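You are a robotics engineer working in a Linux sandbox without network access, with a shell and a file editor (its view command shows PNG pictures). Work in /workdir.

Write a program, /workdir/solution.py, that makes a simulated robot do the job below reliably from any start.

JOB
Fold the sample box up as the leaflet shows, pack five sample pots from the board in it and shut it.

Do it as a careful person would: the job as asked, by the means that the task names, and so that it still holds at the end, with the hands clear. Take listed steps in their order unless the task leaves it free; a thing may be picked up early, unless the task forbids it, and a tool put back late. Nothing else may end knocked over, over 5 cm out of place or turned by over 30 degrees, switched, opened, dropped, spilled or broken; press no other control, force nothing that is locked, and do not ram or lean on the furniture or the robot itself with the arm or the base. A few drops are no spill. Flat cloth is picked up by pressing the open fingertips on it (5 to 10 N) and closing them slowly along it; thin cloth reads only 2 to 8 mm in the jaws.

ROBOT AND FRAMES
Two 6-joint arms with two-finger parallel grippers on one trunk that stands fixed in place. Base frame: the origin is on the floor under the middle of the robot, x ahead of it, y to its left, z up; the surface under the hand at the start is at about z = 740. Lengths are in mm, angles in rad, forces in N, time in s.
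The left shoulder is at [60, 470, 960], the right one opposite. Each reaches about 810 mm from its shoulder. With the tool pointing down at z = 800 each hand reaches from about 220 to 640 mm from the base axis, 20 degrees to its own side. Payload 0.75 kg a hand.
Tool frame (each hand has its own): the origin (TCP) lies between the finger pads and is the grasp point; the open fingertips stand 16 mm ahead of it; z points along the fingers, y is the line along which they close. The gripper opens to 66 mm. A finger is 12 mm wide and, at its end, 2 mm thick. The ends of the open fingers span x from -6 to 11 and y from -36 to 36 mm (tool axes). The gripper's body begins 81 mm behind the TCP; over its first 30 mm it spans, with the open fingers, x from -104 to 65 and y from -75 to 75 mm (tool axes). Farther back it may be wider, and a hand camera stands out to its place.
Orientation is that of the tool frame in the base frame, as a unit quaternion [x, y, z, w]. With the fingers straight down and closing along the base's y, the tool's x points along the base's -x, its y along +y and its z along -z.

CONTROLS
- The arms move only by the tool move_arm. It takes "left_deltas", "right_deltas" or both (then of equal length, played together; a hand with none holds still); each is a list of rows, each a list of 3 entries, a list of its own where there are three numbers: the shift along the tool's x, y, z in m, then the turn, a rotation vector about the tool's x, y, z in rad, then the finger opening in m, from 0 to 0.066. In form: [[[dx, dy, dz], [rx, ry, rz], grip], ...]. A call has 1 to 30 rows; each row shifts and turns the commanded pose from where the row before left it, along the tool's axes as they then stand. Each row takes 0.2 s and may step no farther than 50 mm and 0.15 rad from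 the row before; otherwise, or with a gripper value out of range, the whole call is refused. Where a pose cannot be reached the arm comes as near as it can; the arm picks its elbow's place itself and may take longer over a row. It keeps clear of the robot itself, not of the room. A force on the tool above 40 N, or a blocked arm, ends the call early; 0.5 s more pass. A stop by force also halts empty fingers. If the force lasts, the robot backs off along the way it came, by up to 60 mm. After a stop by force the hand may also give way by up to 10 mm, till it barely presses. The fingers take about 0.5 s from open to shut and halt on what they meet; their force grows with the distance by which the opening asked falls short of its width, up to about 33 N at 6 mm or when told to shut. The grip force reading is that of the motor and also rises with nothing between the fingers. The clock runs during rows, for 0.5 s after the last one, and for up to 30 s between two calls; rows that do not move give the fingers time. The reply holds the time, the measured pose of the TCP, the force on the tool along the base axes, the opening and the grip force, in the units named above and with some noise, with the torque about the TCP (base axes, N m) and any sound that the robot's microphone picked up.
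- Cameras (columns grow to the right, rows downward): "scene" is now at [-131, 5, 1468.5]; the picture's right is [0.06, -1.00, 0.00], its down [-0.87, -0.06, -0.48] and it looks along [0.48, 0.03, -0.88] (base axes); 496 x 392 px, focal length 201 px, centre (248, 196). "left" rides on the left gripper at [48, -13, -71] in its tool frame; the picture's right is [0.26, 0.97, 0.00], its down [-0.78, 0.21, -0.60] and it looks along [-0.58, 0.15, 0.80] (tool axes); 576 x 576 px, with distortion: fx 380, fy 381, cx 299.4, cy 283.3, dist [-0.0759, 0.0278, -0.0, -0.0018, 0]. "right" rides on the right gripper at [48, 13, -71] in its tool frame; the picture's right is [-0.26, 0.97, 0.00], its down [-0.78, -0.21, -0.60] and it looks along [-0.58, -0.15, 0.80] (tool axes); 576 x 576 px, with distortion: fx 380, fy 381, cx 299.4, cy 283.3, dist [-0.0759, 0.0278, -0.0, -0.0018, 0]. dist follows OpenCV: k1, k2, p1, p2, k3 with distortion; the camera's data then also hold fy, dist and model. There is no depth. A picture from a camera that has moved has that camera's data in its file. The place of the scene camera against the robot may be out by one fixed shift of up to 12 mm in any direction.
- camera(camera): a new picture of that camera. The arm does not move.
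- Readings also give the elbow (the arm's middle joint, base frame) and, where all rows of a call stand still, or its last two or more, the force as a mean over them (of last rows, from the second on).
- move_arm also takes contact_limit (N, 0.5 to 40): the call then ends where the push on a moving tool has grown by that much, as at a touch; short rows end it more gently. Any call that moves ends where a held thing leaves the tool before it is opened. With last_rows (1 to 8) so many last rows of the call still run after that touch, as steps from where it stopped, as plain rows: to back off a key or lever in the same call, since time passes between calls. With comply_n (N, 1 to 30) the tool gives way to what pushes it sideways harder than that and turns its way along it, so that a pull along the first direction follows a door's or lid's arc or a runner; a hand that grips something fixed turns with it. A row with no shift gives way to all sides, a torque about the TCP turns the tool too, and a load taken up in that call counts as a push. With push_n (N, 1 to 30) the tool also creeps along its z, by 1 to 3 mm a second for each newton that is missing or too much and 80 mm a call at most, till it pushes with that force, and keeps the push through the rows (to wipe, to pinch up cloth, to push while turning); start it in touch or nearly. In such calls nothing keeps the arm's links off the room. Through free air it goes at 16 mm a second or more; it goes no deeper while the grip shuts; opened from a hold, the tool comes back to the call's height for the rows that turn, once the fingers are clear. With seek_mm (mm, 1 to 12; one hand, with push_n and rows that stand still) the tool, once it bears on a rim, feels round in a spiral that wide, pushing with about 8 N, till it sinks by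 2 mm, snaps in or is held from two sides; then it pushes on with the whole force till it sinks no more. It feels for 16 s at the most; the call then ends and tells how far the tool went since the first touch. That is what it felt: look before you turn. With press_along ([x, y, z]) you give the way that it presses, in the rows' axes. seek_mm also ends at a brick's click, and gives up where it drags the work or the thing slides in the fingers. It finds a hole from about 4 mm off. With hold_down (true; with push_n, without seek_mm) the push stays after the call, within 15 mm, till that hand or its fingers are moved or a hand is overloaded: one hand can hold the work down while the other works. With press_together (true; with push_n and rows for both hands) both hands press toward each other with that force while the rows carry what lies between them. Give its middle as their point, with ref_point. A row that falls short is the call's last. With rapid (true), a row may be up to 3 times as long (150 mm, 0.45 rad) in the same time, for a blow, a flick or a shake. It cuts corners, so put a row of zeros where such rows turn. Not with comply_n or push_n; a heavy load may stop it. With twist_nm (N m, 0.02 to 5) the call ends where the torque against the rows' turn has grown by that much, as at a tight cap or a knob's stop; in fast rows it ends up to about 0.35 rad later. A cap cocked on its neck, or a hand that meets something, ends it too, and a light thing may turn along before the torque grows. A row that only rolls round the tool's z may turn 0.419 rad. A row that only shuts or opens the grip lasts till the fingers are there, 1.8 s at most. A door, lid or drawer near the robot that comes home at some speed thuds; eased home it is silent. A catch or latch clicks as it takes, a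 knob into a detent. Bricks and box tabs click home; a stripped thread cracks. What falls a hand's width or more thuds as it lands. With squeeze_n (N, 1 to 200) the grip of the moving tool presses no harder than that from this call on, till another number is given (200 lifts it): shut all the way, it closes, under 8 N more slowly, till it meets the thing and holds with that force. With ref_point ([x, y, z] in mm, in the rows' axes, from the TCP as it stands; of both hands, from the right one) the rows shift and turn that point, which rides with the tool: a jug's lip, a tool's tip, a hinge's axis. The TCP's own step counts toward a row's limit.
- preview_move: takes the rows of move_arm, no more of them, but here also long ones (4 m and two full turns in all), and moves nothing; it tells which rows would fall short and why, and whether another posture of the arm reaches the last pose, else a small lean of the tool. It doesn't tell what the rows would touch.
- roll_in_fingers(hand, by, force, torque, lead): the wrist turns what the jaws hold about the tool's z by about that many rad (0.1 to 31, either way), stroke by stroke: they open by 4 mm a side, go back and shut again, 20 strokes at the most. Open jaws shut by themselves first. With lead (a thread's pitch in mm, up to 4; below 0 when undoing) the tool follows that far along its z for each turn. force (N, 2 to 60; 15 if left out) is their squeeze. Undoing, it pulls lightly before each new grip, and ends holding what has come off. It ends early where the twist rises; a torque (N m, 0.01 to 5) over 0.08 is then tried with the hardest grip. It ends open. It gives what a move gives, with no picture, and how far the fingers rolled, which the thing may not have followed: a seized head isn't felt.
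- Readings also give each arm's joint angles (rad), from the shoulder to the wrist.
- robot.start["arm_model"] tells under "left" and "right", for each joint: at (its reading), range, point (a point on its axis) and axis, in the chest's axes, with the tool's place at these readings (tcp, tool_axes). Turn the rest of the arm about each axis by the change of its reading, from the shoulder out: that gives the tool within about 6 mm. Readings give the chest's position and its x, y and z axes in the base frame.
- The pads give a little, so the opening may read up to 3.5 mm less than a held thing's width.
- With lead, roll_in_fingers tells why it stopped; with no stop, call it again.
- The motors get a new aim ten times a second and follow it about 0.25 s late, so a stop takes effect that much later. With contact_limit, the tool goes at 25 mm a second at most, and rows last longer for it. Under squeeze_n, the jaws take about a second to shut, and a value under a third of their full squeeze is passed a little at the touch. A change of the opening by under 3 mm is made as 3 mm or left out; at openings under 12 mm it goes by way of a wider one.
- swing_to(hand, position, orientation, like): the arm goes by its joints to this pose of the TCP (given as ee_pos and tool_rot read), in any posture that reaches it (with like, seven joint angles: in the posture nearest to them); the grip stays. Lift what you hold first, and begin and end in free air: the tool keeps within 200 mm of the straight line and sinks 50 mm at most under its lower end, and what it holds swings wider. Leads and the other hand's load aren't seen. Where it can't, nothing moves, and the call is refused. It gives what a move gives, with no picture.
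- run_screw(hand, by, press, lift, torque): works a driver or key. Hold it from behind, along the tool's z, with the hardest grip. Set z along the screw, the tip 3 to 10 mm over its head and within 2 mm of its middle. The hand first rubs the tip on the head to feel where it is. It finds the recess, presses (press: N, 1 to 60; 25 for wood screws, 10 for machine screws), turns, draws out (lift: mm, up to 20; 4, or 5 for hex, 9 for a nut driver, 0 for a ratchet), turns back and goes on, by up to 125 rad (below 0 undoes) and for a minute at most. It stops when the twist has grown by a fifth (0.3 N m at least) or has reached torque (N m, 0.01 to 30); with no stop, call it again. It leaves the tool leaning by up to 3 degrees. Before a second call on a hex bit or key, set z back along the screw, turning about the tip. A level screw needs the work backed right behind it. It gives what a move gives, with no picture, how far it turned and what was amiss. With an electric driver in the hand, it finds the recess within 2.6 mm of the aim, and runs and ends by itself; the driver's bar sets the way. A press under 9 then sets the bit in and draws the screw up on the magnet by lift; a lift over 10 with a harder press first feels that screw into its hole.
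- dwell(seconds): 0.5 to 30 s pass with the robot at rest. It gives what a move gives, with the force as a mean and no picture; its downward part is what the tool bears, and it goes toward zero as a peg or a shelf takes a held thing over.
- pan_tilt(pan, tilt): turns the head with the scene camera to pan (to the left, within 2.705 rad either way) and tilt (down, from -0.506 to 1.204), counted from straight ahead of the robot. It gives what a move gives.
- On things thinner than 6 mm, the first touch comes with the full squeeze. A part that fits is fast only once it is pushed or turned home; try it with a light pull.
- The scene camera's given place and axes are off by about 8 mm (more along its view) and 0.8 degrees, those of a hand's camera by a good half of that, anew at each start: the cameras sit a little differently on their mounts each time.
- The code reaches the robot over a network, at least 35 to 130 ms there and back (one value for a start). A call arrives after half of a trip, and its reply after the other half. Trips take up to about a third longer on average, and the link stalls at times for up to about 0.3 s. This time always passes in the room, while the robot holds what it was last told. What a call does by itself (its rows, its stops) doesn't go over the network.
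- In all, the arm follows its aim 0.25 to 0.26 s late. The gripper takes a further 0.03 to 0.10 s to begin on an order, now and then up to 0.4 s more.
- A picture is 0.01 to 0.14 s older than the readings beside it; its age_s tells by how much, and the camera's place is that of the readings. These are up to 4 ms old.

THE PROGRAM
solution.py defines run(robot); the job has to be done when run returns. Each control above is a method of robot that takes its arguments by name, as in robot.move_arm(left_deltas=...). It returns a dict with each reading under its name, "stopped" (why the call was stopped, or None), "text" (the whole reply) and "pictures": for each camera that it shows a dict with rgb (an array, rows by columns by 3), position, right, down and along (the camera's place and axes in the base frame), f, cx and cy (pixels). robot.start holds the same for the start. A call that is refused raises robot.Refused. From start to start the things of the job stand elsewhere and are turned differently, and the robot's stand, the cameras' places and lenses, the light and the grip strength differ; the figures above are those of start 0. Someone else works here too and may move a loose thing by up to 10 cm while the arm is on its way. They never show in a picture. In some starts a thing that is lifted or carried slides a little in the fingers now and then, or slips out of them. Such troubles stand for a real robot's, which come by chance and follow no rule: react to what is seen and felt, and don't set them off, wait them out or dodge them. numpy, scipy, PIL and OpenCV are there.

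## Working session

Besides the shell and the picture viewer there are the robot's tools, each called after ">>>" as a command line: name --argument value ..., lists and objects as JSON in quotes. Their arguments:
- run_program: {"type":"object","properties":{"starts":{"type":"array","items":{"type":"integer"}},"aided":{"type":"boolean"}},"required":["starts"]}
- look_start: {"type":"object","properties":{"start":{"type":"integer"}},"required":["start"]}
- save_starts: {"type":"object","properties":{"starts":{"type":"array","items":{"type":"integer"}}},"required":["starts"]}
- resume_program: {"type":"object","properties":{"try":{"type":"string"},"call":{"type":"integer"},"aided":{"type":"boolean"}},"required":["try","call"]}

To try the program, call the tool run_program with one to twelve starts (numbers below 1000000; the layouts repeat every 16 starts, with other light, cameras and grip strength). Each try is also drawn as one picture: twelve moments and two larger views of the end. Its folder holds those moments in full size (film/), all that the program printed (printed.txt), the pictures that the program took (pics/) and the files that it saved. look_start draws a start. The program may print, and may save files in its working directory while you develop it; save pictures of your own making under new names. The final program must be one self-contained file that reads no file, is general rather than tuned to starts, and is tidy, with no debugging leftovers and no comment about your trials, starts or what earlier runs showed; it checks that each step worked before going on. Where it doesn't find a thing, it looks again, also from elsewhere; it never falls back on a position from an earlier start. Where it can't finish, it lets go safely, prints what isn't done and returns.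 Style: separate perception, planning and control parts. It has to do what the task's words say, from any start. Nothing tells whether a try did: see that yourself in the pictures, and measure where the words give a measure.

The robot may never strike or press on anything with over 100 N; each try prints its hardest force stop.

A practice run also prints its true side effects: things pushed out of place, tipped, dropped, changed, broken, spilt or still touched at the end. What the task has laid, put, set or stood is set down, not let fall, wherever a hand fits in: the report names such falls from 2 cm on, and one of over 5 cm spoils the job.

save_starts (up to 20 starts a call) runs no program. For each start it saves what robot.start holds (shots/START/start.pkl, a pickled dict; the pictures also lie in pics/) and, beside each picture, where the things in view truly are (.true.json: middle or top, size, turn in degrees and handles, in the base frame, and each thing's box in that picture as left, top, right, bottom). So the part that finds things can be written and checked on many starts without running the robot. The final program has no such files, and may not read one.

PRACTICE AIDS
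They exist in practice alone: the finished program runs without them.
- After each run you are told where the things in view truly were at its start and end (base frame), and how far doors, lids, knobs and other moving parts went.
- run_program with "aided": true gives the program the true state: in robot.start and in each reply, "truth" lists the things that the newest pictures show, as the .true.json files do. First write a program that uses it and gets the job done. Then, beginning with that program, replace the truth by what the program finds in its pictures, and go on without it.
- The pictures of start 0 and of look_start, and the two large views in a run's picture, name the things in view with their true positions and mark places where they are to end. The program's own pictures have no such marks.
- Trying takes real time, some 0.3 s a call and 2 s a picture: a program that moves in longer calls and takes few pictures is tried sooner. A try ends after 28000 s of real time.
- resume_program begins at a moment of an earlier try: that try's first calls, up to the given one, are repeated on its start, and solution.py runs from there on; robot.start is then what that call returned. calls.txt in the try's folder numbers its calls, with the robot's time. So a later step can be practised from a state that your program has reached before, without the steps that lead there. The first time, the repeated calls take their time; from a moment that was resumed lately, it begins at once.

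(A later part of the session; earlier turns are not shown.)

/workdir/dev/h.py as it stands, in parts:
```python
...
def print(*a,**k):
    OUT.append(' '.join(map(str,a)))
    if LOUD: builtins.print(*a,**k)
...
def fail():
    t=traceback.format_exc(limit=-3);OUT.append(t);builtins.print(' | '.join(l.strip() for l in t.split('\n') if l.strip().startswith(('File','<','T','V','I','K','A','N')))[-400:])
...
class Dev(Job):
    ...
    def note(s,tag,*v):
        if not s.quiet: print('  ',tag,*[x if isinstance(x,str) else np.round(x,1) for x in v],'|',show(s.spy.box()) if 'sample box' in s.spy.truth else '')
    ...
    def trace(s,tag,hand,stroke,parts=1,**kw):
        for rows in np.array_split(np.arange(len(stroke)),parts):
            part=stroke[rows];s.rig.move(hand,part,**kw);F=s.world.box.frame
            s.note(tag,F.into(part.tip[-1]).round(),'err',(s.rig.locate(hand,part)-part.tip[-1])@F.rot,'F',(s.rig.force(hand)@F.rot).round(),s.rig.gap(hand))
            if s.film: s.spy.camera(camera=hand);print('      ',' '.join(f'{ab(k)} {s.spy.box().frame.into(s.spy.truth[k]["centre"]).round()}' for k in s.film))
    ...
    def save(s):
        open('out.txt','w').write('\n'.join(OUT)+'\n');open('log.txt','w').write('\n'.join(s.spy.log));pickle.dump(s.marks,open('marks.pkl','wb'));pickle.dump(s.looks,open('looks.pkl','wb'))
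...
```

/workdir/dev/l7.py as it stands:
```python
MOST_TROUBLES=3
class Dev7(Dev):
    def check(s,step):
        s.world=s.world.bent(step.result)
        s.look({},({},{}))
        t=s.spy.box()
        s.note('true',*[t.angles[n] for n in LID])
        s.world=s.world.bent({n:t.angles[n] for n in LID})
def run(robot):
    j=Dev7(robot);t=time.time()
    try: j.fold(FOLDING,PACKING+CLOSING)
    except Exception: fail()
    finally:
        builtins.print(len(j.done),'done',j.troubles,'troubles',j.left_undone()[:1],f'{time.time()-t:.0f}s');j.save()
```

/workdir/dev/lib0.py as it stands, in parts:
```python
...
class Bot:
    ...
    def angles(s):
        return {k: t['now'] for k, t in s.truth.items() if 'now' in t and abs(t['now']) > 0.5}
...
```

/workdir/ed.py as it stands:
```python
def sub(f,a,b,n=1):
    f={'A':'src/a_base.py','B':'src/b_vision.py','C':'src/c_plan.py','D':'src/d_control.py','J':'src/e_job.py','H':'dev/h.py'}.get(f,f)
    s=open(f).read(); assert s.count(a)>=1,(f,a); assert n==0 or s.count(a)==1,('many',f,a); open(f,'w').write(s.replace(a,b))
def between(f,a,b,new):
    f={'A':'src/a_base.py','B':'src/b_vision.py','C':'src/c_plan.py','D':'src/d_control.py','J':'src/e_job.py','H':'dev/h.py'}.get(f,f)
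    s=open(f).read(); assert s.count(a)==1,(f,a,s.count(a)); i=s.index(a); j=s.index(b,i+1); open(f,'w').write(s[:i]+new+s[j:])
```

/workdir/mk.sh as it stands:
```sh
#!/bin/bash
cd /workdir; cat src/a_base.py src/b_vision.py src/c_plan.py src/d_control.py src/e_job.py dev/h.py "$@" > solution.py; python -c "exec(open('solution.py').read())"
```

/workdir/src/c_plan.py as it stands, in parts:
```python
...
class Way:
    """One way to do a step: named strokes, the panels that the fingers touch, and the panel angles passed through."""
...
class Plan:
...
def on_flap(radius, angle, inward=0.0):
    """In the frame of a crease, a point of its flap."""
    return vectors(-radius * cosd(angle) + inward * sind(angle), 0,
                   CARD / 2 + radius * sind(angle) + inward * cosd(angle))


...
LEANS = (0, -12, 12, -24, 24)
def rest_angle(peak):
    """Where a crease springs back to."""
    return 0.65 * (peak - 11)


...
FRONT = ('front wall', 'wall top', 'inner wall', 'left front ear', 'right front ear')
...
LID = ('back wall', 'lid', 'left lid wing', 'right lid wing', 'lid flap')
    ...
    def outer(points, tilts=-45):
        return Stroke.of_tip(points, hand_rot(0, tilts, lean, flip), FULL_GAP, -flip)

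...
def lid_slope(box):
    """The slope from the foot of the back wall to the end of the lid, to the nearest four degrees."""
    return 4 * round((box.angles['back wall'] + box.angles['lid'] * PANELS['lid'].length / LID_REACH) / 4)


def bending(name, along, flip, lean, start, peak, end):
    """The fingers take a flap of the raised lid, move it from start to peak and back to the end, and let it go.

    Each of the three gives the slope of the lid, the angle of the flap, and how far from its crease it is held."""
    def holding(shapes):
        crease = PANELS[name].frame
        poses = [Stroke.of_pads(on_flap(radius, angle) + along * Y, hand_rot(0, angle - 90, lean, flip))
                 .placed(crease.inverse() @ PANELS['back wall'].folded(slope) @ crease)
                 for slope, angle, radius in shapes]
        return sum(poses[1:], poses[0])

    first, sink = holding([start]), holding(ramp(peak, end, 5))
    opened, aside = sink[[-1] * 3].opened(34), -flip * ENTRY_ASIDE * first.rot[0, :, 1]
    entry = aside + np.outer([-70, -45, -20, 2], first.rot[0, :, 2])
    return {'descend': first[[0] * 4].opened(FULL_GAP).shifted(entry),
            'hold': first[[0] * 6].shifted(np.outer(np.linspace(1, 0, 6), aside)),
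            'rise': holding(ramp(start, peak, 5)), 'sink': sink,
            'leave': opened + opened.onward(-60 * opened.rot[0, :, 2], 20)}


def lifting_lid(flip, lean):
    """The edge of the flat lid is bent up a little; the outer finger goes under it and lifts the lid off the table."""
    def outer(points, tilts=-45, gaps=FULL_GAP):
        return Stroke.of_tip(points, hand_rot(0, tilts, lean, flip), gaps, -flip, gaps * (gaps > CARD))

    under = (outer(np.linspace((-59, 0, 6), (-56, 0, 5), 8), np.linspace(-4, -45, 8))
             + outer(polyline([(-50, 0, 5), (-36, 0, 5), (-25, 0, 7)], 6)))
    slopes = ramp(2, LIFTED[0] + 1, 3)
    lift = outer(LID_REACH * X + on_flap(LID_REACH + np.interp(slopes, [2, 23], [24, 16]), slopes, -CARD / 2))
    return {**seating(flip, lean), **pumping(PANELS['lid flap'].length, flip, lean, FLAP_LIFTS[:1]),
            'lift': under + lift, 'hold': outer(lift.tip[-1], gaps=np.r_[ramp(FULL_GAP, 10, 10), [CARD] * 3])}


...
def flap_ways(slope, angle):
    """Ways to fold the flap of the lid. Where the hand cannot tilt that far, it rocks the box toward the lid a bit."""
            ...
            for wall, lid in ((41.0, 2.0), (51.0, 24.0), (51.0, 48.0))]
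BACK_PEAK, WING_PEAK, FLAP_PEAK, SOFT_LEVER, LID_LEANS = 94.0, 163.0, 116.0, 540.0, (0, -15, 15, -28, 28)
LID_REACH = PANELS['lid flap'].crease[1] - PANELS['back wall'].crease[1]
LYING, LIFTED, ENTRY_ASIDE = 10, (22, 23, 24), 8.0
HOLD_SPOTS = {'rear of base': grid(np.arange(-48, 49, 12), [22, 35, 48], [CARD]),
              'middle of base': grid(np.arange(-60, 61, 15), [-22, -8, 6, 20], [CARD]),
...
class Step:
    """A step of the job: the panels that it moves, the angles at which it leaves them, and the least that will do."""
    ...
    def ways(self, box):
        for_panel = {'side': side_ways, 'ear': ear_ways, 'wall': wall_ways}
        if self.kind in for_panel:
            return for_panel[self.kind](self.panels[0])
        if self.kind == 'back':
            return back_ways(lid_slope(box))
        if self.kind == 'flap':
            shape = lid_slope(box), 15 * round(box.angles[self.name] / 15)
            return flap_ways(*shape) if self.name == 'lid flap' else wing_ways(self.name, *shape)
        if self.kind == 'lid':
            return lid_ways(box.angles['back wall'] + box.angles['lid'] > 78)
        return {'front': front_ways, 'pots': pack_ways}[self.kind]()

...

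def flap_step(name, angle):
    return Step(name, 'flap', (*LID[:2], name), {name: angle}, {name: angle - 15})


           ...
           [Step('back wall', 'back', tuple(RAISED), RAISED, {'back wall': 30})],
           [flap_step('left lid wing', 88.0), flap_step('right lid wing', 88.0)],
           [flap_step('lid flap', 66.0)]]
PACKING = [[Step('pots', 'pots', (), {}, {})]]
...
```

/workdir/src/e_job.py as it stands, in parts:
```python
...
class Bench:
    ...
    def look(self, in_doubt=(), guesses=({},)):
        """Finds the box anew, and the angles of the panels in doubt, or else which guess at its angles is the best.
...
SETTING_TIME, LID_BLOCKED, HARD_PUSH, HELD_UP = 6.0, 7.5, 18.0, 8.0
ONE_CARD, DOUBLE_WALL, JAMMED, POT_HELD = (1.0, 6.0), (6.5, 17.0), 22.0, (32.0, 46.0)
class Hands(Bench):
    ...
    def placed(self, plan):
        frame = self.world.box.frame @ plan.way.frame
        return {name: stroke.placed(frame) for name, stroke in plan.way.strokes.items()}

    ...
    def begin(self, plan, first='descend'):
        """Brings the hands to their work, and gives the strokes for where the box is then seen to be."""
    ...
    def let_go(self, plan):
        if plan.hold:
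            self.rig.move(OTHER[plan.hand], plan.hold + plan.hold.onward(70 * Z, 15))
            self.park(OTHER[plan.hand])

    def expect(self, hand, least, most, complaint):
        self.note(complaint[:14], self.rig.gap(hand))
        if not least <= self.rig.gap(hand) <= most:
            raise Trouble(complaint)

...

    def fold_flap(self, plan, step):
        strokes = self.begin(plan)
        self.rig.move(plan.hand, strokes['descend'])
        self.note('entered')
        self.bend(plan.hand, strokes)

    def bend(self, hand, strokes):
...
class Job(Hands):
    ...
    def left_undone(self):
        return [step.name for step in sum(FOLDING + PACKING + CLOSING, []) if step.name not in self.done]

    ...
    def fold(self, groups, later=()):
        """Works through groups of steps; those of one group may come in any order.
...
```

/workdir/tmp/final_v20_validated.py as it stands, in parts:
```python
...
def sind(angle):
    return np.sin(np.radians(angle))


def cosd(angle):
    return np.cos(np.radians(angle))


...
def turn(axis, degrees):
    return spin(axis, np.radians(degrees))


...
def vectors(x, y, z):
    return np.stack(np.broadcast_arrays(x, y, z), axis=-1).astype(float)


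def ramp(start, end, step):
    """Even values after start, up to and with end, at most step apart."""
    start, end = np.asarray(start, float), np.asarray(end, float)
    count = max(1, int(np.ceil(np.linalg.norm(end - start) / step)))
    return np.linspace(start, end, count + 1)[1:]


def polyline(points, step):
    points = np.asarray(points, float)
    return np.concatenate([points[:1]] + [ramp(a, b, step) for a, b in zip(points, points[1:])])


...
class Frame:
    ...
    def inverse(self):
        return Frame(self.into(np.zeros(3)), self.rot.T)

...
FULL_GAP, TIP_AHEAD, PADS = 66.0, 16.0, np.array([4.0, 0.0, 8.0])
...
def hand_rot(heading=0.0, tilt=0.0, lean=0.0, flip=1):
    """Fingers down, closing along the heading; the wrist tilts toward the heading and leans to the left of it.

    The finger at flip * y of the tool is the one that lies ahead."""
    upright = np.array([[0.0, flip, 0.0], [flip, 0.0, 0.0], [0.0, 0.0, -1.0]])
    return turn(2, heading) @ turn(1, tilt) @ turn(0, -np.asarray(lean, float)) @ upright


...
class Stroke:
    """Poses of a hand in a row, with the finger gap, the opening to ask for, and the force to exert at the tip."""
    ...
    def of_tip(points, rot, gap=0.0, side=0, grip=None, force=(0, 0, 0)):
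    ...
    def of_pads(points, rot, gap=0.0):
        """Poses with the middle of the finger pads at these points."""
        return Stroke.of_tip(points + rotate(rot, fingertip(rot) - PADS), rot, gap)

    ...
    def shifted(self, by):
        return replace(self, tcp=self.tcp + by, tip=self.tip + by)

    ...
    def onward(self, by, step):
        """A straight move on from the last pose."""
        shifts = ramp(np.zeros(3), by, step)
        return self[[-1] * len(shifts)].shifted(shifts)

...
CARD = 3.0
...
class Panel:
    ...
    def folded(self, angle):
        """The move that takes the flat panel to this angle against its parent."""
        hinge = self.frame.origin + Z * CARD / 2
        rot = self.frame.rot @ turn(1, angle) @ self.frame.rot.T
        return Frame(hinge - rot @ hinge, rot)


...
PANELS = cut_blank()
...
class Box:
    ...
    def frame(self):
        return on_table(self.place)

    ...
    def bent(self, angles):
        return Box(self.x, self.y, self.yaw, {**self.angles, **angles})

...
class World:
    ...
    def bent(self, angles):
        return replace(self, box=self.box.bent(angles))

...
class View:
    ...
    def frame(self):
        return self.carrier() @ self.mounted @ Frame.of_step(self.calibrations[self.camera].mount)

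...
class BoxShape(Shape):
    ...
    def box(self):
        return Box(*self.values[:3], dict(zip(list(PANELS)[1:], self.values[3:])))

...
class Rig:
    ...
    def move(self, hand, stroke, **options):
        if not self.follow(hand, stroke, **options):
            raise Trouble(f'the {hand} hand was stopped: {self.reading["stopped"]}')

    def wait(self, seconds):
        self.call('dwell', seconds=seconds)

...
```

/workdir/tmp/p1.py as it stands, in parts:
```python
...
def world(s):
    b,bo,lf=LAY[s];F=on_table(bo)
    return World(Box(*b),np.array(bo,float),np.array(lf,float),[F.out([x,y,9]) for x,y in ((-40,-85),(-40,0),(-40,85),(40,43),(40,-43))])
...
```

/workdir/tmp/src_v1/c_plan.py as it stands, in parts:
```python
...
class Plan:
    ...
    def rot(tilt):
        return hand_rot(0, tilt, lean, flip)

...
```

```bash
cd /workdir && grep -v "   fit" runs/123_start100/out.txt | cut -c1-150
```

```text
/workdir/runs/122_start100/marks.pkl
resume front wall 770.5 770.6
   station [395.4  78.5 -10.2] | 359,179,150 RS:89 RFE:90 RBE:84 FW:90 WT:82 IW:97 LS:89 LFE:90 LBE:83
   the wall is no 2.0 | 360,179,150 
  plan back wall left 20 0.0
== before back wall call 310 t 816 390,78,-10 
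   seat -0.1 | 392,80,-10 
   rock 2.0 -3.1 -67.0 26.0 | 392,80,-10 LF:46
   prised | 392,80,-10 LF:21
   lifted | 392,81,-10 BW:12 LID:10 LF:24
   the flap is no 2.0 | 392,81,-10 BW:14 LF:21
   the flap has l 2.0 | 392,81,-10 RBE:90 BW:90 LID:6 LF:-4 LBE:90
   sunk | 392,82,-10 RBE:86 BW:46 LID:-0 LBE:86
   left | 392,82,-10 BW:42 LF:4
   true 41.9 -0.1 0.4 0.5 4.2 | 392,80,-10 
== back wall call 345 t 907 392,80,-10 
  plan left lid wing left 20 0
== before left lid wing call 345 t 907 392,80,-10 
   entered | 392,80,-10 
   the flap is no 2.0 | 397,81,-8 BW:38 LLW:11
   the flap has l 3.6 | 424,79,3 LID:4 LF:-9 LLW:144
   sunk | 390,68,-6 RBE:84 BW:31 LID:-3 LF:4 LBE:84 LLW:84
   left | 390,69,-7 BW:33
   true 33.1 -2.0 83.9 0.4 4.1 | 390,69,-7 
== left lid wing call 366 t 966 390,69,-7 
   station [395.8 280.2  22.2] | 390,69,-7 
   the wall is no 2.0 | 389,69,-7 
  plan right lid wing left 20 0
== before right lid wing call 380 t 1001 392,276,22 
   entered | 392,276,22 
   the flap is no 2.2 | 390,277,22 LID:1 RLW:12
   the flap has l 3.6 | 367,266,13 LID:4 RLW:145 LF:-16
   sunk | 397,266,21 LID:-2 RLW:84 LF:-3
   left | 397,265,21 
   true 32.7 -1.8 83.9 83.8 -3.0 | 397,265,21 
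== right lid wing call 402 t 1062 397,265,21 
  plan lid flap left 20 0.0
== before lid flap call 402 t 1062 397,265,21 
   entered | 397,265,21 
   the flap is no 2.2 | 397,263,22 LID:1 LF:28
   the flap has l 2.0 | 397,266,21 LF:115
   sunk | 396,264,21 LID:-0 LF:69
   left | 397,264,21 LF:67
   true 34.1 -0.3 83.9 83.8 67.0 | 397,264,21 
== lid flap call 422 t 1113 397,264,21 
```

```bash
cd /workdir && cat > dev/l8.py <<'EOF'
MOST_TROUBLES=3
DEPTH=26;LEAN8=60
@functools.cache
def pinch_ways(name,slope,start):
    ways,up=[],PANELS[name].frame.rot[1,1].round();crease=PANELS[name].frame
    def poses(rows,flip,lean):
        out=[]
        for half,depth,gap,grip in rows:
            hinge=CARD/2*Z;rot=turn(1,-half-90)
            out.append(Stroke.of_tip(on_flap(-depth,90)+10*up*Y,hand_rot(0,0,lean,flip),gap,0,grip).placed(crease.inverse()@PANELS['back wall'].folded(slope)@crease@Frame(hinge-rot@hinge,rot)))
        return sum(out[1:],out[0])
    for flip,lean in itertools.product((1,-1),(LEAN8,)):
        halves=np.r_[(180-start)/2,ramp((180-start)/2,8,3)];gaps=2*DEPTH*sind(halves)+CARD*cosd(halves);depths=DEPTH*cosd(halves)-CARD/2*sind(halves)
        first=poses([(halves[0],depths[0],66,66)],flip,lean*up)
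        pinch=poses(zip(halves,depths,gaps,gaps),flip,lean*up)
        close=poses([(halves[0],depths[0],g,g) for g in (58,50,gaps[0]+2,gaps[0]+2)],flip,lean*up)
        back=pinch[::-2];back=replace(back,grip=back.grip+4)+first[[0,0]]
        strokes={'descend':first[[0]*4].shifted(np.outer([-70,-45,-20,0],first.rot[0,:,2])),'close':close,'pinch':pinch,'leave':back+first.onward(-60*first.rot[0,:,2],20)}
        ways.append(Way(strokes,(),({},),(),0,crease,LID))
    return tuple(ways)
class PStep(Step):
    def ways(s,box): return pinch_ways(s.panels[-1],lid_slope(box),round(box.angles[s.panels[-1]]))
class Dev7(Dev):
    def check(s,step):
        s.world=s.world.bent(step.result)
        s.look()
        t=s.spy.box()
        s.note('true',*[t.angles[n] for n in LID])
        s.world=s.world.bent({n:t.angles[n] for n in LID})
    def fold_pinch(s,plan,step):
        st=s.begin(plan);h=plan.hand
        s.rig.move(h,st['descend']);s.note('entered')
        s.rig.move(h,st['close'],squeeze_n=25);s.note('closed',s.rig.gap(h))
        s.trace('pinch',h,st['pinch'],4)
        s.rig.wait(6);s.note('held',s.rig.gap(h));s.spy.camera(camera=h)
        s.rig.move(h,st['leave']);s.note('left')
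def run(robot):
    j=Dev7(robot);t=time.time()
    try: j.fold([[PStep('pinch '+n,'pinch',(n,),{n:95.},{}) for n in LID[2:4]]])
    except Exception: fail()
    finally:
        builtins.print(len(j.done),'done',j.troubles,'troubles',j.left_undone()[:1],f'{time.time()-t:.0f}s');j.save()
EOF
./mk.sh dev/l8.py; cat runs/123_start100/calls.txt | sed -n '400,404p' | cut -c1-100
```

```text
400 1061.3 s move_arm
401 1062.4 s dwell
402 1062.6 s camera
403 1067.4 s move_arm
404 1068.2 s swing_to
```

>>> resume_program --try "123_start100" --call 402 --aided true

```text
start 100: the program ran to its end; ended at 1210 s after 63 calls; force stops 0; side effects: none; picture: runs/124_start100/film.png
truly, at the start (base frame, mm): sample box middle [350.0, 170.0, 741.0], turned -4.0 degrees; sample pot middle [398.0, -191.0, 761.0], turned 113.0 degrees; sample box inside top [350.0, 171.0, 743.0], turned -4.0 degrees; sample pot middle [347.0, -258.0, 761.0], turned 147.0 degrees; sample pot middle [295.0, -326.0, 761.0], turned -179.0 degrees; sample pot middle [257.0, -244.0, 761.0], turned 164.0 degrees; sample pot middle [309.0, -176.0, 761.0], turned 130.0 degrees; sample box inner wall middle [339.0, 16.0, 741.0], turned to -0.0 degrees (shut 90.0, open 0.0); sample box wall top middle [341.0, 43.0, 741.0], turned to -0.0 degrees (shut 90.0, open 0.0); sample box front wall middle [343.0, 71.0, 741.0], turned to -0.0 degrees (shut 90.0, open 0.0); sample box left front ear middle [217.0, 80.0, 741.0], turned to -0.0 degrees (shut 90.0, open 0.0); sample box right front ear middle [468.0, 60.0, 741.0], turned to -0.0 degrees (shut 90.0, open 0.0); sample box left side middle [225.0, 179.0, 741.0], turned to 0.0 degrees (shut 90.0, open 0.0); board middle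 [315.0, -234.0, 744.0], turned 143.0 degrees; sample box right side middle [476.0, 160.0, 741.0], turned to 0.0 degrees (shut 90.0, open 0.0); sample box back wall middle [358.0, 268.0, 741.0], turned to -0.0 degrees (shut 90.0, open 0.0)
truly, at the end (base frame, mm): sample box middle [376.0, 83.0, 741.0], turned -129.0 degrees; sample pot middle [396.0, -194.0, 761.0], turned 114.0 degrees; sample box inside top [378.0, 82.0, 743.0], turned -129.0 degrees; sample pot middle [346.0, -262.0, 761.0], turned 147.0 degrees; sample pot middle [295.0, -330.0, 761.0], turned -179.0 degrees; sample pot middle [256.0, -248.0, 761.0], turned 164.0 degrees; sample pot middle [307.0, -180.0, 761.0], turned 130.0 degrees; sample box wall top middle [321.0, 128.0, 791.0], turned to 81.8 degrees (shut 90.0, open 0.0); sample box inner wall middle [324.0, 126.0, 767.0], turned to 97.3 degrees (shut 90.0, open 0.0); sample box front wall middle [319.0, 131.0, 766.0], turned to 89.5 degrees (shut 90.0, open 0.0); sample box right side middle [312.0, 5.0, 766.0], turned to 89.3 degrees (shut 90.0, open 0.0); sample box right back ear middle [386.0, -21.0, 766.0], turned to 84.6 degrees (shut 90.0, open 0.0); sample box left side middle [441.0, 162.0, 766.0], turned to 88.9 degrees (shut 90.0, open 0.0); sample box right lid wing middle [441.0, -97.0, 825.0], turned to 83.8 degrees (shut 90.0, open 0.0); sample box back wall middle [449.0, 24.0, 756.0], turned to 34.9 degrees (shut 90.0, open 0.0); sample box left back ear middle [481.0, 94.0, 766.0], turned to 84.1 degrees (shut 90.0, open 0.0)
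truly, parts that move: sample box inner wall turns from 90 (shut) to 0 (open) degrees: -0 at the start, -0 to 97.3 on the way, 97.3 at the end; sample box wall top turns from 90 (shut) to 0 (open) degrees: -0 at the start, -0 to 81.8 on the way, 81.8 at the end; sample box front wall turns from 90 (shut) to 0 (open) degrees: -0 at the start, -0 to 89.5 on the way, 89.5 at the end; sample box left front ear turns from 90 (shut) to 0 (open) degrees: -0 at the start, -0 to 89.6 on the way, 89.6 at the end; sample box right front ear turns from 90 (shut) to 0 (open) degrees: -0 at the start, -0 to -0 on the way, -0 at the end; sample box left side turns from 90 (shut) to 0 (open) degrees: 0 at the start, 0 to 89 on the way, 88.9 at the end; sample box right side turns from 90 (shut) to 0 (open) degrees: 0 at the start, 0 to 89.3 on the way, 89.3 at the end; sample box back wall turns from 90 (shut) to 0 (open) degrees: -0 at the start, -0.3 to 89.7 on the way, 34.9 at the end
14 done 0 troubles ['lid flap'] 109s
```

```bash
cd /workdir && grep -v "   fit" runs/124_start100/out.txt | cut -c1-170
```

```text
/workdir/runs/123_start100/marks.pkl
resume before lid flap 1062.4 1062.6
   station [370.6 265.7 -23.7] | 397,265,21 RS:89 RFE:90 RBE:84 FW:90 WT:82 IW:97 BW:33 LID:-2 RLW:84 LF:-3 LS:89 LFE:90 LBE:84 LLW:84
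   the wall is no 2.0 | 396,264,21 
  plan pinch left lid wing left 20 0
== before pinch left lid wing call 416 t 1093 365,263,-24 
   entered | 365,263,-24 
   closed 43.2 | 365,263,-24 
   pinch [-82. 189.  88.] err [ 0.5 -0.6 -0.9] F [ 1.  3. -3.] 36.0 | 367,261,-25 LLW:86
   pinch [-77. 190.  86.] err [ 0.7 -0.6 -0.7] F [ 2.  3. -3.] 27.4 | 369,259,-28 
   pinch [-73. 192.  83.] err [ 0.4  0.4 -1. ] F [ 2.  3. -4.] 17.3 | 371,259,-29 BW:35
   pinch [-72. 193.  80.] err [ 0.2  0.4 -0.5] F [ 1.  3. -3.] 10.4 | 372,259,-30 LLW:85
   held 10.4 | 372,259,-30 
   left | 372,259,-30 
   true 34.9 -1.5 84.6 83.8 -3.0 | 372,259,-30 
== pinch left lid wing call 432 t 1129 372,259,-30 
   station [ 376.2   79.6 -135.5] | 372,259,-30 
   the wall is no 2.0 | 372,259,-30 
  plan pinch right lid wing right 16 0
== before pinch right lid wing call 447 t 1165 372,80,-134 
   entered | 372,80,-134 
   closed 43.0 | 372,80,-134 
   pinch [ 82. 189.  88.] err [ 0.2  1.3 -2.1] F [-5.  4. -4.] 37.1 | 373,81,-134 
   pinch [ 77. 190.  86.] err [-0.3  1.7 -0.9] F [-2.  1. -2.] 26.0 | 375,83,-131 
   pinch [ 73. 192.  83.] err [ 0.9  1.8 -2.2] F [-4.  3. -3.] 18.0 | 376,83,-130 
   pinch [ 72. 193.  80.] err [ 1.3  1.4 -2.8] F [-3.  2. -3.] 10.2 | 376,83,-129 
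   held 10.2 | 376,83,-129 
   left | 376,83,-129 
   true 34.9 -1.5 84.5 83.8 -3.0 | 376,83,-129 
== pinch right lid wing call 465 t 1209 376,83,-129 
```

```bash
cd /workdir && cat > tmp/e.py <<'EOF'
import sys; sys.path.insert(0,'tmp'); sys.path.insert(0,'.')
from ed import *
between('C', "def bending(name, along", "def lifting_lid(", '''def lid_raised(name, slope):
    """In the frame of a flap of the lid, the move that takes the flat lid to this slope."""
    return PANELS[name].frame.inverse() @ PANELS['back wall'].folded(slope) @ PANELS[name].frame


def holding(name, along, flip, lean, shapes):
    """Poses on a flap of the lid, each for a slope of the lid, an angle of the flap, and a distance from its crease."""
    poses = [Stroke.of_pads(on_flap(radius, angle) + along * Y, hand_rot(0, angle - 90, lean, flip))
             .placed(lid_raised(name, slope)) for slope, angle, radius in shapes]
    return sum(poses[1:], poses[0])


def bending(name, along, flip, lean, start, peak, end):
    """The fingers take a flap of the raised lid, move it from the start to the peak and to the end, and let it go."""
    first, rise, sink = (holding(name, along, flip, lean, shapes)
                         for shapes in ([start], ramp(start, peak, 5), ramp(peak, end, 5)))
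    opened, aside = sink[[-1] * 3].opened(34), -flip * ENTRY_ASIDE * first.rot[0, :, 1]
    entry = aside + np.outer([-70, -45, -20, 2], first.rot[0, :, 2])
    return {'descend': first[[0] * 4].opened(FULL_GAP).shifted(entry),
            'hold': first[[0] * 6].shifted(np.outer(np.linspace(1, 0, 6), aside)), 'rise': rise, 'sink': sink,
            'leave': opened + opened.onward(-60 * opened.rot[0, :, 2], 20)}


def pinching(name, along, flip, lean, slope):
    """One finger comes under the raised lid while the other pushes its wing over, and they squeeze the two together."""
    def upper(path):
        inward, heights, gaps, grips = np.transpose(path)
        return Stroke.of_tip(vectors(inward, along, heights), hand_rot(0, -90, lean, flip), gaps, flip,
                             grips).placed(lid_raised(name, slope))

    return {'push': upper(polyline([(-55, 25, 40, 40), (8, 25, 40, 40), (18, 22, 24, 24), (28, 14, 14, 14)], 7)),
            'squeeze': upper([(30, 11, 11, 0)] * 4),
            'away': upper(polyline([(28, 16, 20, 20), (10, 36, 50, 50), (-55, 36, 50, 50)], 14))}


''')
between('C', "@functools.cache\ndef back_ways", "@functools.cache\ndef flap_ways", '''@functools.cache
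def back_ways(slope):
    """Ways to raise the back wall by the end of the lid, which is kept taut."""
    ways, stages = [], tuple({'back wall': angle} for angle in (slope, 45, 90))
    for (held_on, cost), flip, lean in itertools.product(LID_HOLDS.items(), (1, -1), LEANS):
        start = (slope, *LIFTED[1:]) if slope > LYING else LIFTED
        strokes = bending('lid flap', 0, flip, lean, start, (BACK_PEAK, -4, start[2] + 2), (46, -4, start[2] + 2))
        if slope <= LYING:
            strokes = {**lifting_lid(flip, lean), **{name: strokes[name] for name in ('rise', 'sink', 'leave')}}
        ways.append(Way(strokes, (), stages, held_on, cost + lean ** 2 / 45, PANELS['lid flap'].frame, LID))
    return tuple(ways)


@functools.cache
def wing_ways(name, slope, angle):
    """Ways to stand a wing up, if it does not stand yet, and to crease it. The fingers come from the lid's end."""
    ways, upward = [], PANELS[name].frame.rot[1, 1].round()
    for (held_on, cost), flip, lean in itertools.product(LID_HOLDS.items(), (1, -1), (60, 45, 30)):
        strokes, stands = pinching(name, 8 * upward, flip, lean * upward, slope), rest_angle(WING_PEAK)
        if angle < stands - 10:
            shapes = [(slope, turned, 25) for turned in (max(angle, 10), WING_PEAK, stands)]
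            around = [(slope, turned, 62) for turned in ramp(stands, 0, 8)]
            strokes = {**bending(name, 14 * upward, flip, lean * upward, *shapes), **strokes,
                       'around': holding(name, 45 * upward, flip, lean * upward, around).opened(40)}
        else:
            strokes = {'descend': strokes['push'][[0]].shifted(50 * Z).onward(-50 * Z, 15), **strokes}
        ways.append(Way(strokes, (), ({name: angle}, {name: WING_PEAK}), held_on, cost / 2, PANELS[name].frame, LID))
    return tuple(ways)


''')
sub('C', "94.0, 163.0, 116.0", "94.0, 120.0, 116.0")
sub('C', "HOLD_SPOTS = {", "LID_HOLDS = {('middle of base',): 0, FRONT[:3]: 14}\nHOLD_SPOTS = {")
sub('C', """        if self.kind == 'flap':
            shape""", """        if self.kind in ('wing', 'flap'):
            shape""")
sub('C', "return flap_ways(*shape) if self.name == 'lid flap' else", "return flap_ways(*shape) if self.kind == 'flap' else")
sub('C', """def flap_step(name, angle):
    return Step(name, 'flap', ""","""def flap_step(name, kind, angle):
    return Step(name, kind, """)
sub('C', "[flap_step('left lid wing', 88.0), flap_step('right lid wing', 88.0)]", "[flap_step(name, 'wing', 100.0) for name in LID if 'wing' in name]")
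sub('C', "flap_step('lid flap', 66.0)", "flap_step('lid flap', 'flap', 66.0)")
sub('J', "    def fold_flap(self, plan, step):", """    def fold_wing(self, plan, step):
        rig, hand = self.rig, plan.hand
        strokes = self.begin(plan)
        rig.move(hand, strokes['descend'])
        if 'around' in strokes:
            self.bend(hand, strokes)
            rig.move(hand, strokes['around'])
        self.note('around')
        rig.move(hand, strokes['push'])
        self.note('pushed')
        rig.move(hand, strokes['squeeze'], squeeze_n=25)
        rig.wait(SETTING_TIME)
        self.expect(hand, *DOUBLE_WALL, 'the wing has not come down on the lid')
        rig.move(hand, strokes['away'])
        self.note('away')
        self.let_go(plan)

    def fold_flap(self, plan, step):""")
EOF
python -c "exec(open('tmp/e.py').read())"; ./mk.sh dev/l7.py;  (timeout 560 python tmp/p4.py "[0,1,2,3,4,5,6,7]" "[0]" > tmp/p4a.txt 2>&1 & timeout 560 python tmp/p4.py "[8,9,10,11,12,13,14,15]" "[0]" > tmp/p4b.txt 2>&1; wait; cat tmp/p4a.txt tmp/p4b.txt | sed 's/ .*FW/ FW/')
```

```text
0 FWl15[0] ->(347,69,-40)l BWl12 LLWl20 ->(319,67,-4)r RLWl20 LFl20 ->(315,67,-5) Pl20 Ll17 17s
1 FWl13[0] ->(387,61,15)l BWl16 ->(579,77,137)ll LLWr20 RLWr19 ->(446,79,-12)ll LFl20 ->(322,136,-10)ll Pl20 Ll18 22s
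2 FWl13[1] ->(346,-45,3)lr BWl11 ->(558,2,73)rr LLWr18 RLWl9 ->(384,26,-1)r LFl18 ->(372,26,-4)l Pl17 Ll11 20s
3 FWl-3[8] ->(515,86,15)l BWl7 ->(558,-14,35)r RLWl20 LLWl15 ->(336,139,-17)l LFl20 ->(339,138,-17) Pl20 ->(339,138,-17) Ll8 17s
4 FWl15[0] ->(342,3,3)l BWl5 RLWl10 ->(339,135,-25)l LLWl13 LFl20 ->(338,136,-25) Pl20 Ll20 16s
5 FWl4[3] ->(420,86,-19)l BWl16 LLWl18 ->(374,114,7)l RLWl10 LFl20 ->(313,149,3)l Pl20 Ll10 16s
6 FWl9[2] ->(392,162,11)l BWl6 RLWl13 ->(330,175,-37)l LLWl13 LFl20 ->(316,146,4)l Pl20 Ll14 16s
7 FWl6[2] ->(392,154,13)l BWl9 RLWl13 ->(359,150,-20)l LLWl13 LFl20 ->(361,150,-20) Pl20 Ll15 12s
8 FWl13[1] ->(394,118,-14)l BWl10 LLWl13 ->(323,115,-0)l RLWl20 LFl20 ->(322,116,-7)l Pl20 Ll18 18s
9 FWl6[2] ->(353,91,1)l BWl20 RLWl16 ->(328,132,-39)l LLWl18 LFl20 ->(328,132,-38) Pl20 Ll13 16s
10 FWl14[0] ->(403,126,19)l BWl14 RLWl16 ->(387,107,-18)l LLWl20 LFl20 ->(393,114,-22)l Pl20 Ll18 15s
11 FWl0[3] ->(340,59,-5)l BWl20 ->(580,73,135)l LLWr20 RLWr17 ->(400,59,-7)l LFl20 ->(381,57,-8)l Pl18 Ll10 18s
12 FWl14[1] ->(329,83,-5)l BWl9 RLWl20 ->(343,100,-24)l LLWl20 LFl20 ->(342,99,-21) Pl20 Ll20 15s
13 FWl4[1] ->(445,136,33)ll BWl5 ->(446,140,55)l RLWl6 ->(329,140,-32)l LLWl16 LFl15 ->(311,156,4)l Pl20 Ll10 19s
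14 FWl-7[8] ->(380,48,10)l BWl20 ->(380,122,-41)l LLWl13 ->(409,157,31)l RLWl13 LFl18 ->(359,128,-19)l Pl20 Ll13 18s
15 FWl15[3] ->(344,15,-36)l BWl17 LLWl20 ->(315,54,-5)r RLWl20 LFl20 ->(318,58,-5) Pl20 Ll17 14s
```

>>> resume_program --try "123_start100" --call 345 --aided true

```text
start 100: the program ran to its end; ended at 1307 s after 139 calls; force stops 0; side effects: sample box roll is still touched; sample box flap is still touched; picture: runs/125_start100/film.png
truly, at the start (base frame, mm): sample box middle [350.0, 170.0, 741.0], turned -4.0 degrees; sample pot middle [398.0, -191.0, 761.0], turned 113.0 degrees; sample box inside top [350.0, 171.0, 743.0], turned -4.0 degrees; sample pot middle [347.0, -258.0, 761.0], turned 147.0 degrees; sample pot middle [295.0, -326.0, 761.0], turned -179.0 degrees; sample pot middle [257.0, -244.0, 761.0], turned 164.0 degrees; sample pot middle [309.0, -176.0, 761.0], turned 130.0 degrees; sample box inner wall middle [339.0, 16.0, 741.0], turned to -0.0 degrees (shut 90.0, open 0.0); sample box wall top middle [341.0, 43.0, 741.0], turned to -0.0 degrees (shut 90.0, open 0.0); sample box front wall middle [343.0, 71.0, 741.0], turned to -0.0 degrees (shut 90.0, open 0.0); sample box left front ear middle [217.0, 80.0, 741.0], turned to -0.0 degrees (shut 90.0, open 0.0); sample box right front ear middle [468.0, 60.0, 741.0], turned to -0.0 degrees (shut 90.0, open 0.0); sample box left side middle [225.0, 179.0, 741.0], turned to 0.0 degrees (shut 90.0, open 0.0); board middle [315.0, -234.0, 744.0], turned 143.0 degrees; sample box right side middle [476.0, 160.0, 741.0], turned to 0.0 degrees (shut 90.0, open 0.0); sample box back wall middle [358.0, 268.0, 741.0], turned to -0.0 degrees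 (shut 90.0, open 0.0)
truly, at the end (base frame, mm): sample box middle [592.0, 163.0, 742.0], turned 130.0 degrees; sample pot middle [396.0, -194.0, 761.0], turned 114.0 degrees; sample box inside top [591.0, 162.0, 743.0], turned 130.0 degrees; sample pot middle [346.0, -262.0, 761.0], turned 147.0 degrees; sample pot middle [295.0, -330.0, 761.0], turned -179.0 degrees; sample pot middle [256.0, -248.0, 761.0], turned 164.0 degrees; sample pot middle [307.0, -180.0, 761.0], turned 130.0 degrees; sample box wall top middle [647.0, 209.0, 791.0], turned to 88.2 degrees (shut 90.0, open 0.0); sample box inner wall middle [644.0, 206.0, 767.0], turned to 90.9 degrees (shut 90.0, open 0.0); sample box front wall middle [649.0, 211.0, 766.0], turned to 89.4 degrees (shut 90.0, open 0.0); sample box left lid wing middle [555.0, -2.0, 848.0], turned to 69.4 degrees (shut 90.0, open 0.0); sample box right front ear middle [600.0, 265.0, 766.0], turned to 89.6 degrees (shut 90.0, open 0.0); sample box left front ear middle [693.0, 153.0, 766.0], turned to 89.6 degrees (shut 90.0, open 0.0); sample box lid middle [479.0, 70.0, 835.0], turned to 1.1 degrees (shut 90.0, open 0.0); sample box lid flap middle [439.0, 37.0, 907.0], turned to 5.6 degrees (shut 90.0, open 0.0); sample box right side middle [527.0, 242.0, 766.0], turned to 89.2 degrees (shut 90.0, open 0.0)
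truly, parts that move: sample box inner wall turns from 90 (shut) to 0 (open) degrees: -0 at the start, -0 to 97.3 on the way, 90.9 at the end; sample box wall top turns from 90 (shut) to 0 (open) degrees: -0 at the start, -0 to 88.2 on the way, 88.2 at the end; sample box front wall turns from 90 (shut) to 0 (open) degrees: -0 at the start, -0 to 89.5 on the way, 89.4 at the end; sample box left front ear turns from 90 (shut) to 0 (open) degrees: -0 at the start, -0 to 89.6 on the way, 89.6 at the end; sample box right front ear turns from 90 (shut) to 0 (open) degrees: -0 at the start, -0 to 89.6 on the way, 89.6 at the end; sample box left side turns from 90 (shut) to 0 (open) degrees: 0 at the start, 0 to 89.1 on the way, 89.1 at the end; sample box right side turns from 90 (shut) to 0 (open) degrees: 0 at the start, 0 to 89.3 on the way, 89.2 at the end; sample box back wall turns from 90 (shut) to 0 (open) degrees: -0 at the start, -0.3 to 89.7 on the way, 42 at the end
Traceback (most recent call last): | File "solution.py", line 2779, in fold | File "solution.py", line 2597, in fold_wing | File "solution.py", line 2450, in expect | <run_path>.Trouble: the wing has not come down on the lid
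10 done 4 troubles ['left lid wing'] 282s
```

```bash
cd /workdir && grep -v "   fit" runs/125_start100/out.txt | cut -c1-170
```

```text
/workdir/runs/124_start100/marks.pkl
resume before left lid wing 906.7 906.9
   station [578.3 113.9 135.6] | 392,80,-10 RS:89 RFE:90 RBE:86 FW:90 WT:82 IW:97 BW:42 LF:4 LS:89 LFE:90 LBE:85
   the wall is no 2.0 | 389,81,-10 
  plan left lid wing right 20 0.0
== before left lid wing' call 361 t 950 573,113,136 
   the flap is no 2.0 | 574,112,136 BW:40 LLW:9
   the flap has l 2.0 | 574,111,135 BW:42 LID:-2 LLW:119
   sunk | 574,111,135 BW:46 LID:-5 LLW:72
   left | 574,110,135 BW:42 LLW:69
   around | 574,110,135 
   pushed | 574,110,135 BW:46
   the wing has n 0.0 | 574,110,135 BW:49 LID:1
   TROUBLE the wing has not come down on the lid | 574,110,135 
   found 44.0 0.0 72.0 | 579,113,137 BW:42
  plan left lid wing right 20 0.0
== before left lid wing'' call 403 t 1060 579,113,137 
   around | 580,113,137 
   pushed | 580,113,137 BW:48
   the wing has n 0.0 | 579,112,137 
   TROUBLE the wing has not come down on the lid | 579,112,137 
   found 40.0 4.3 69.0 | 584,136,134 BW:42
  plan left lid wing right 20 0.0
== before left lid wing''' call 439 t 1162 584,136,134 
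   around | 585,136,134 
   pushed | 585,135,134 BW:48
   the wing has n 0.0 | 585,135,134 BW:46 LLW:72
   TROUBLE the wing has not come down on the lid | 585,135,134 
   found 44.0 0.0 72.0 | 592,162,132 BW:42 LLW:69
  plan left lid wing right 13 7.0
== before left lid wing'''' call 469 t 1254 592,162,132 
   around | 593,161,131 WT:84 IW:96
   pushed | 593,162,131 WT:86 IW:94
   the wing has n 0.0 | 592,163,130 WT:88 IW:91
   TROUBLE the wing has not come down on the lid | 592,163,130 
Traceback (most recent call last):
  File "solution.py", line 2779, in fold
    getattr(self, 'fold_' + step.kind)(plan, step)
    ~~~~~~~~~~~~~~~~~~~~~~~~~~~~~~~~~~^^^^^^^^^^^^
  File "solution.py", line 2597, in fold_wing
    self.expect(hand, *DOUBLE_WALL, 'the wing has not come down on the lid')
    ~~~~~~~~~~~^^^^^^^^^^^^^^^^^^^^^^^^^^^^^^^^^^^^^^^^^^^^^^^^^^^^^^^^^^^^^
  File "solution.py", line 2450, in expect
    raise Trouble(complaint)
<run_path>.Trouble: the wing has not come down on the lid
```

```bash
cd /workdir && cat > tmp/e.py <<'EOF'
import sys; sys.path.insert(0,'tmp'); sys.path.insert(0,'.')
from ed import *
sub('C', "94.0, 120.0, 116.0", "94.0, 135.0, 116.0")
sub('C', "pinching(name, 8 * upward,", "pinching(name, 20 * upward,")
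sub('C', "[(-55, 25, 40, 40), (8, 25, 40, 40), (18, 22, 24, 24), (28, 14, 14, 14)]", "[(-55, 24, 40, 40), (-10, 24, 40, 40), (8, 22, 36, 36), (18, 20, 22, 22), (28, 14, 14, 14)]")
sub('C', "shapes = [(slope, turned, 25) for", "shapes = [(slope, turned, 27) for")
EOF
python -c "exec(open('tmp/e.py').read())"; cat >> dev/l7.py <<'EOF'
def fold_wing(self, plan, step):
        rig, hand = self.rig, plan.hand
        strokes = self.begin(plan)
        rig.move(hand, strokes['descend'])
        if 'around' in strokes:
            self.bend(hand, strokes)
            rig.move(hand, strokes['around'])
        self.note('around',np.degrees(np.arccos(-strokes['push'].rot[0,2,2])))
        self.trace('push',hand, strokes['push'],5)
        rig.move(hand, strokes['squeeze'], squeeze_n=25)
        rig.wait(SETTING_TIME)
        self.expect(hand, *DOUBLE_WALL, 'the wing has not come down on the lid')
        rig.move(hand, strokes['away'])
        self.note('away')
        self.let_go(plan)
Dev7.fold_wing=fold_wing
MOST_TROUBLES=1
EOF
./mk.sh dev/l7.py
```

```text
(no output)
```

>>> resume_program --try "125_start100" --call 361 --aided true

```text
start 100: the program ran to its end; ended at 1142 s after 70 calls; force stops 0; side effects: sample box is still touched; sample box lid is still touched; picture: runs/126_start100/film.png
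truly, at the start (base frame, mm): sample box middle [350.0, 170.0, 741.0], turned -4.0 degrees; sample pot middle [398.0, -191.0, 761.0], turned 113.0 degrees; sample box inside top [350.0, 171.0, 743.0], turned -4.0 degrees; sample pot middle [347.0, -258.0, 761.0], turned 147.0 degrees; sample pot middle [295.0, -326.0, 761.0], turned -179.0 degrees; sample pot middle [257.0, -244.0, 761.0], turned 164.0 degrees; sample pot middle [309.0, -176.0, 761.0], turned 130.0 degrees; sample box inner wall middle [339.0, 16.0, 741.0], turned to -0.0 degrees (shut 90.0, open 0.0); sample box wall top middle [341.0, 43.0, 741.0], turned to -0.0 degrees (shut 90.0, open 0.0); sample box front wall middle [343.0, 71.0, 741.0], turned to -0.0 degrees (shut 90.0, open 0.0); sample box left front ear middle [217.0, 80.0, 741.0], turned to -0.0 degrees (shut 90.0, open 0.0); sample box right front ear middle [468.0, 60.0, 741.0], turned to -0.0 degrees (shut 90.0, open 0.0); sample box left side middle [225.0, 179.0, 741.0], turned to 0.0 degrees (shut 90.0, open 0.0); board middle [315.0, -234.0, 744.0], turned 143.0 degrees; sample box right side middle [476.0, 160.0, 741.0], turned to 0.0 degrees (shut 90.0, open 0.0); sample box back wall middle [358.0, 268.0, 741.0], turned to -0.0 degrees (shut 90.0, open 0.0)
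truly, at the end (base frame, mm): sample box middle [581.0, 112.0, 741.0], turned 139.0 degrees; sample box inside top [580.0, 111.0, 743.0], turned 139.0 degrees; sample pot middle [295.0, -330.0, 761.0], turned -179.0 degrees; sample pot middle [256.0, -248.0, 761.0], turned 164.0 degrees; sample pot middle [307.0, -180.0, 761.0], turned 130.0 degrees; sample box right lid wing middle [407.0, 67.0, 838.0], turned to 77.8 degrees (shut 90.0, open 0.0); sample box right side middle [505.0, 179.0, 766.0], turned to 89.2 degrees (shut 90.0, open 0.0); sample box inner wall middle [626.0, 162.0, 767.0], turned to 97.2 degrees (shut 90.0, open 0.0); sample box right back ear middle [478.0, 106.0, 766.0], turned to 85.7 degrees (shut 90.0, open 0.0); sample box front wall middle [630.0, 168.0, 766.0], turned to 89.5 degrees (shut 90.0, open 0.0); sample box wall top middle [628.0, 165.0, 791.0], turned to 81.8 degrees (shut 90.0, open 0.0); sample box back wall middle [521.0, 43.0, 758.0], turned to 43.5 degrees (shut 90.0, open 0.0); sample box right front ear middle [574.0, 213.0, 766.0], turned to 89.6 degrees (shut 90.0, open 0.0); sample box lid flap middle [433.0, -57.0, 884.0], turned to -3.0 degrees (shut 90.0, open 0.0); sample box lid middle [476.0, -8.0, 823.0], turned to 0.4 degrees (shut 90.0, open 0.0); sample box left back ear middle [589.0, 8.0, 767.0], turned to 85.3 degrees (shut 90.0, open 0.0)
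truly, parts that move: sample box inner wall turns from 90 (shut) to 0 (open) degrees: -0 at the start, -0 to 97.3 on the way, 97.2 at the end; sample box wall top turns from 90 (shut) to 0 (open) degrees: -0 at the start, -0 to 81.8 on the way, 81.8 at the end; sample box front wall turns from 90 (shut) to 0 (open) degrees: -0 at the start, -0 to 89.5 on the way, 89.5 at the end; sample box left front ear turns from 90 (shut) to 0 (open) degrees: -0 at the start, -0 to 89.6 on the way, 89.6 at the end; sample box right front ear turns from 90 (shut) to 0 (open) degrees: -0 at the start, -0 to 89.6 on the way, 89.6 at the end; sample box left side turns from 90 (shut) to 0 (open) degrees: 0 at the start, 0 to 88.9 on the way, 88.8 at the end; sample box right side turns from 90 (shut) to 0 (open) degrees: 0 at the start, 0 to 89.3 on the way, 89.2 at the end; sample box back wall turns from 90 (shut) to 0 (open) degrees: -0 at the start, -0 to 51.3 on the way, 43.5 at the end
Traceback (most recent call last): | File "solution.py", line 2779, in fold | File "solution.py", line 3026, in fold_wing | File "solution.py", line 2450, in expect | <run_path>.Trouble: the wing has not come down on the lid
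10 done 2 troubles ['left lid wing'] 159s
```

```bash
cd /workdir && grep -v "   fit" runs/126_start100/out.txt | cut -c1-170
```

```text
/workdir/runs/125_start100/marks.pkl
resume before left lid wing' 950.1 950.2
  plan left lid wing right 20 0.0
== before left lid wing'' call 361 t 950 573,113,136 RS:89 RFE:90 RBE:85 FW:90 WT:82 IW:97 BW:41 LF:4 LS:89 LFE:90 LBE:85
   the flap is no 2.0 | 573,113,136 BW:39 LLW:8
   the flap has l 2.2 | 573,112,136 BW:42 LID:-4 LF:-17 LLW:132
   sunk | 573,112,135 BW:45 LLW:81
   left | 573,112,135 BW:42 LLW:77
   around 56.2 | 573,111,135 
   push [-133.  177.  117.] err [-1.4  0.6 -2.2] F [-3. -6. -3.] 40.0 | 573,111,135 
   push [-107.  177.  117.] err [-2.4  0.5 -2.4] F [-3. -6. -3.] 40.0 | 573,111,135 
   push [-86. 178. 115.] err [-16.3   2.5  -2. ] F [-6. -5. -2.] 33.0 | 573,111,135 BW:48
   push [-79. 179. 114.] err [-23.7   3.4  -3.3] F [-5. -2. -3.] 22.4 | 573,111,135 
   push [-69. 183. 109.] err [-33.6   1.4  -1.3] F [-8. -6. -3.] 13.8 | 573,111,135 BW:45
   the wing has n 0.0 | 573,111,135 BW:48 LID:1 LF:-2
   TROUBLE the wing has not come down on the lid | 573,111,135 
   found 40.0 2.2 0.0 | 579,113,138 BW:42
  plan right lid wing right 14 0.0
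== before right lid wing call 407 t 1063 579,113,138 
   the flap is no 2.0 | 580,113,138 BW:38 RLW:9
   the flap has l 2.4 | 580,112,138 LID:-1 RLW:133
   sunk | 580,112,138 RLW:81
   left | 580,112,138 RLW:78
   around 56.2 | 580,112,138 
   push [133. 177. 117.] err [ 1.3  1.2 -1.3] F [ 4. -6. -3.] 40.1 | 580,112,138 
   push [107. 177. 117.] err [ 0.7  0.9 -1.1] F [ 4. -6. -3.] 40.1 | 580,112,138 
   push [ 86. 178. 115.] err [10.9  2.3 -1.6] F [ 5. -6. -3.] 32.0 | 580,112,138 BW:46
   push [ 79. 179. 114.] err [17.9  3.6 -1.4] F [ 6. -6. -3.] 22.3 | 580,112,138 
   push [ 69. 183. 109.] err [27.6  4.2 -0.5] F [ 6. -4. -2.] 13.4 | 581,112,138 BW:43
   the wing has n 0.0 | 581,112,139 
   TROUBLE the wing has not come down on the lid | 581,112,139 
Traceback (most recent call last):
  File "solution.py", line 2779, in fold
    getattr(self, 'fold_' + step.kind)(plan, step)
    ~~~~~~~~~~~~~~~~~~~~~~~~~~~~~~~~~~^^^^^^^^^^^^
  File "solution.py", line 3026, in fold_wing
    self.expect(hand, *DOUBLE_WALL, 'the wing has not come down on the lid')
    ~~~~~~~~~~~^^^^^^^^^^^^^^^^^^^^^^^^^^^^^^^^^^^^^^^^^^^^^^^^^^^^^^^^^^^^^
  File "solution.py", line 2450, in expect
    raise Trouble(complaint)
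<run_path>.Trouble: the wing has not come down on the lid
```

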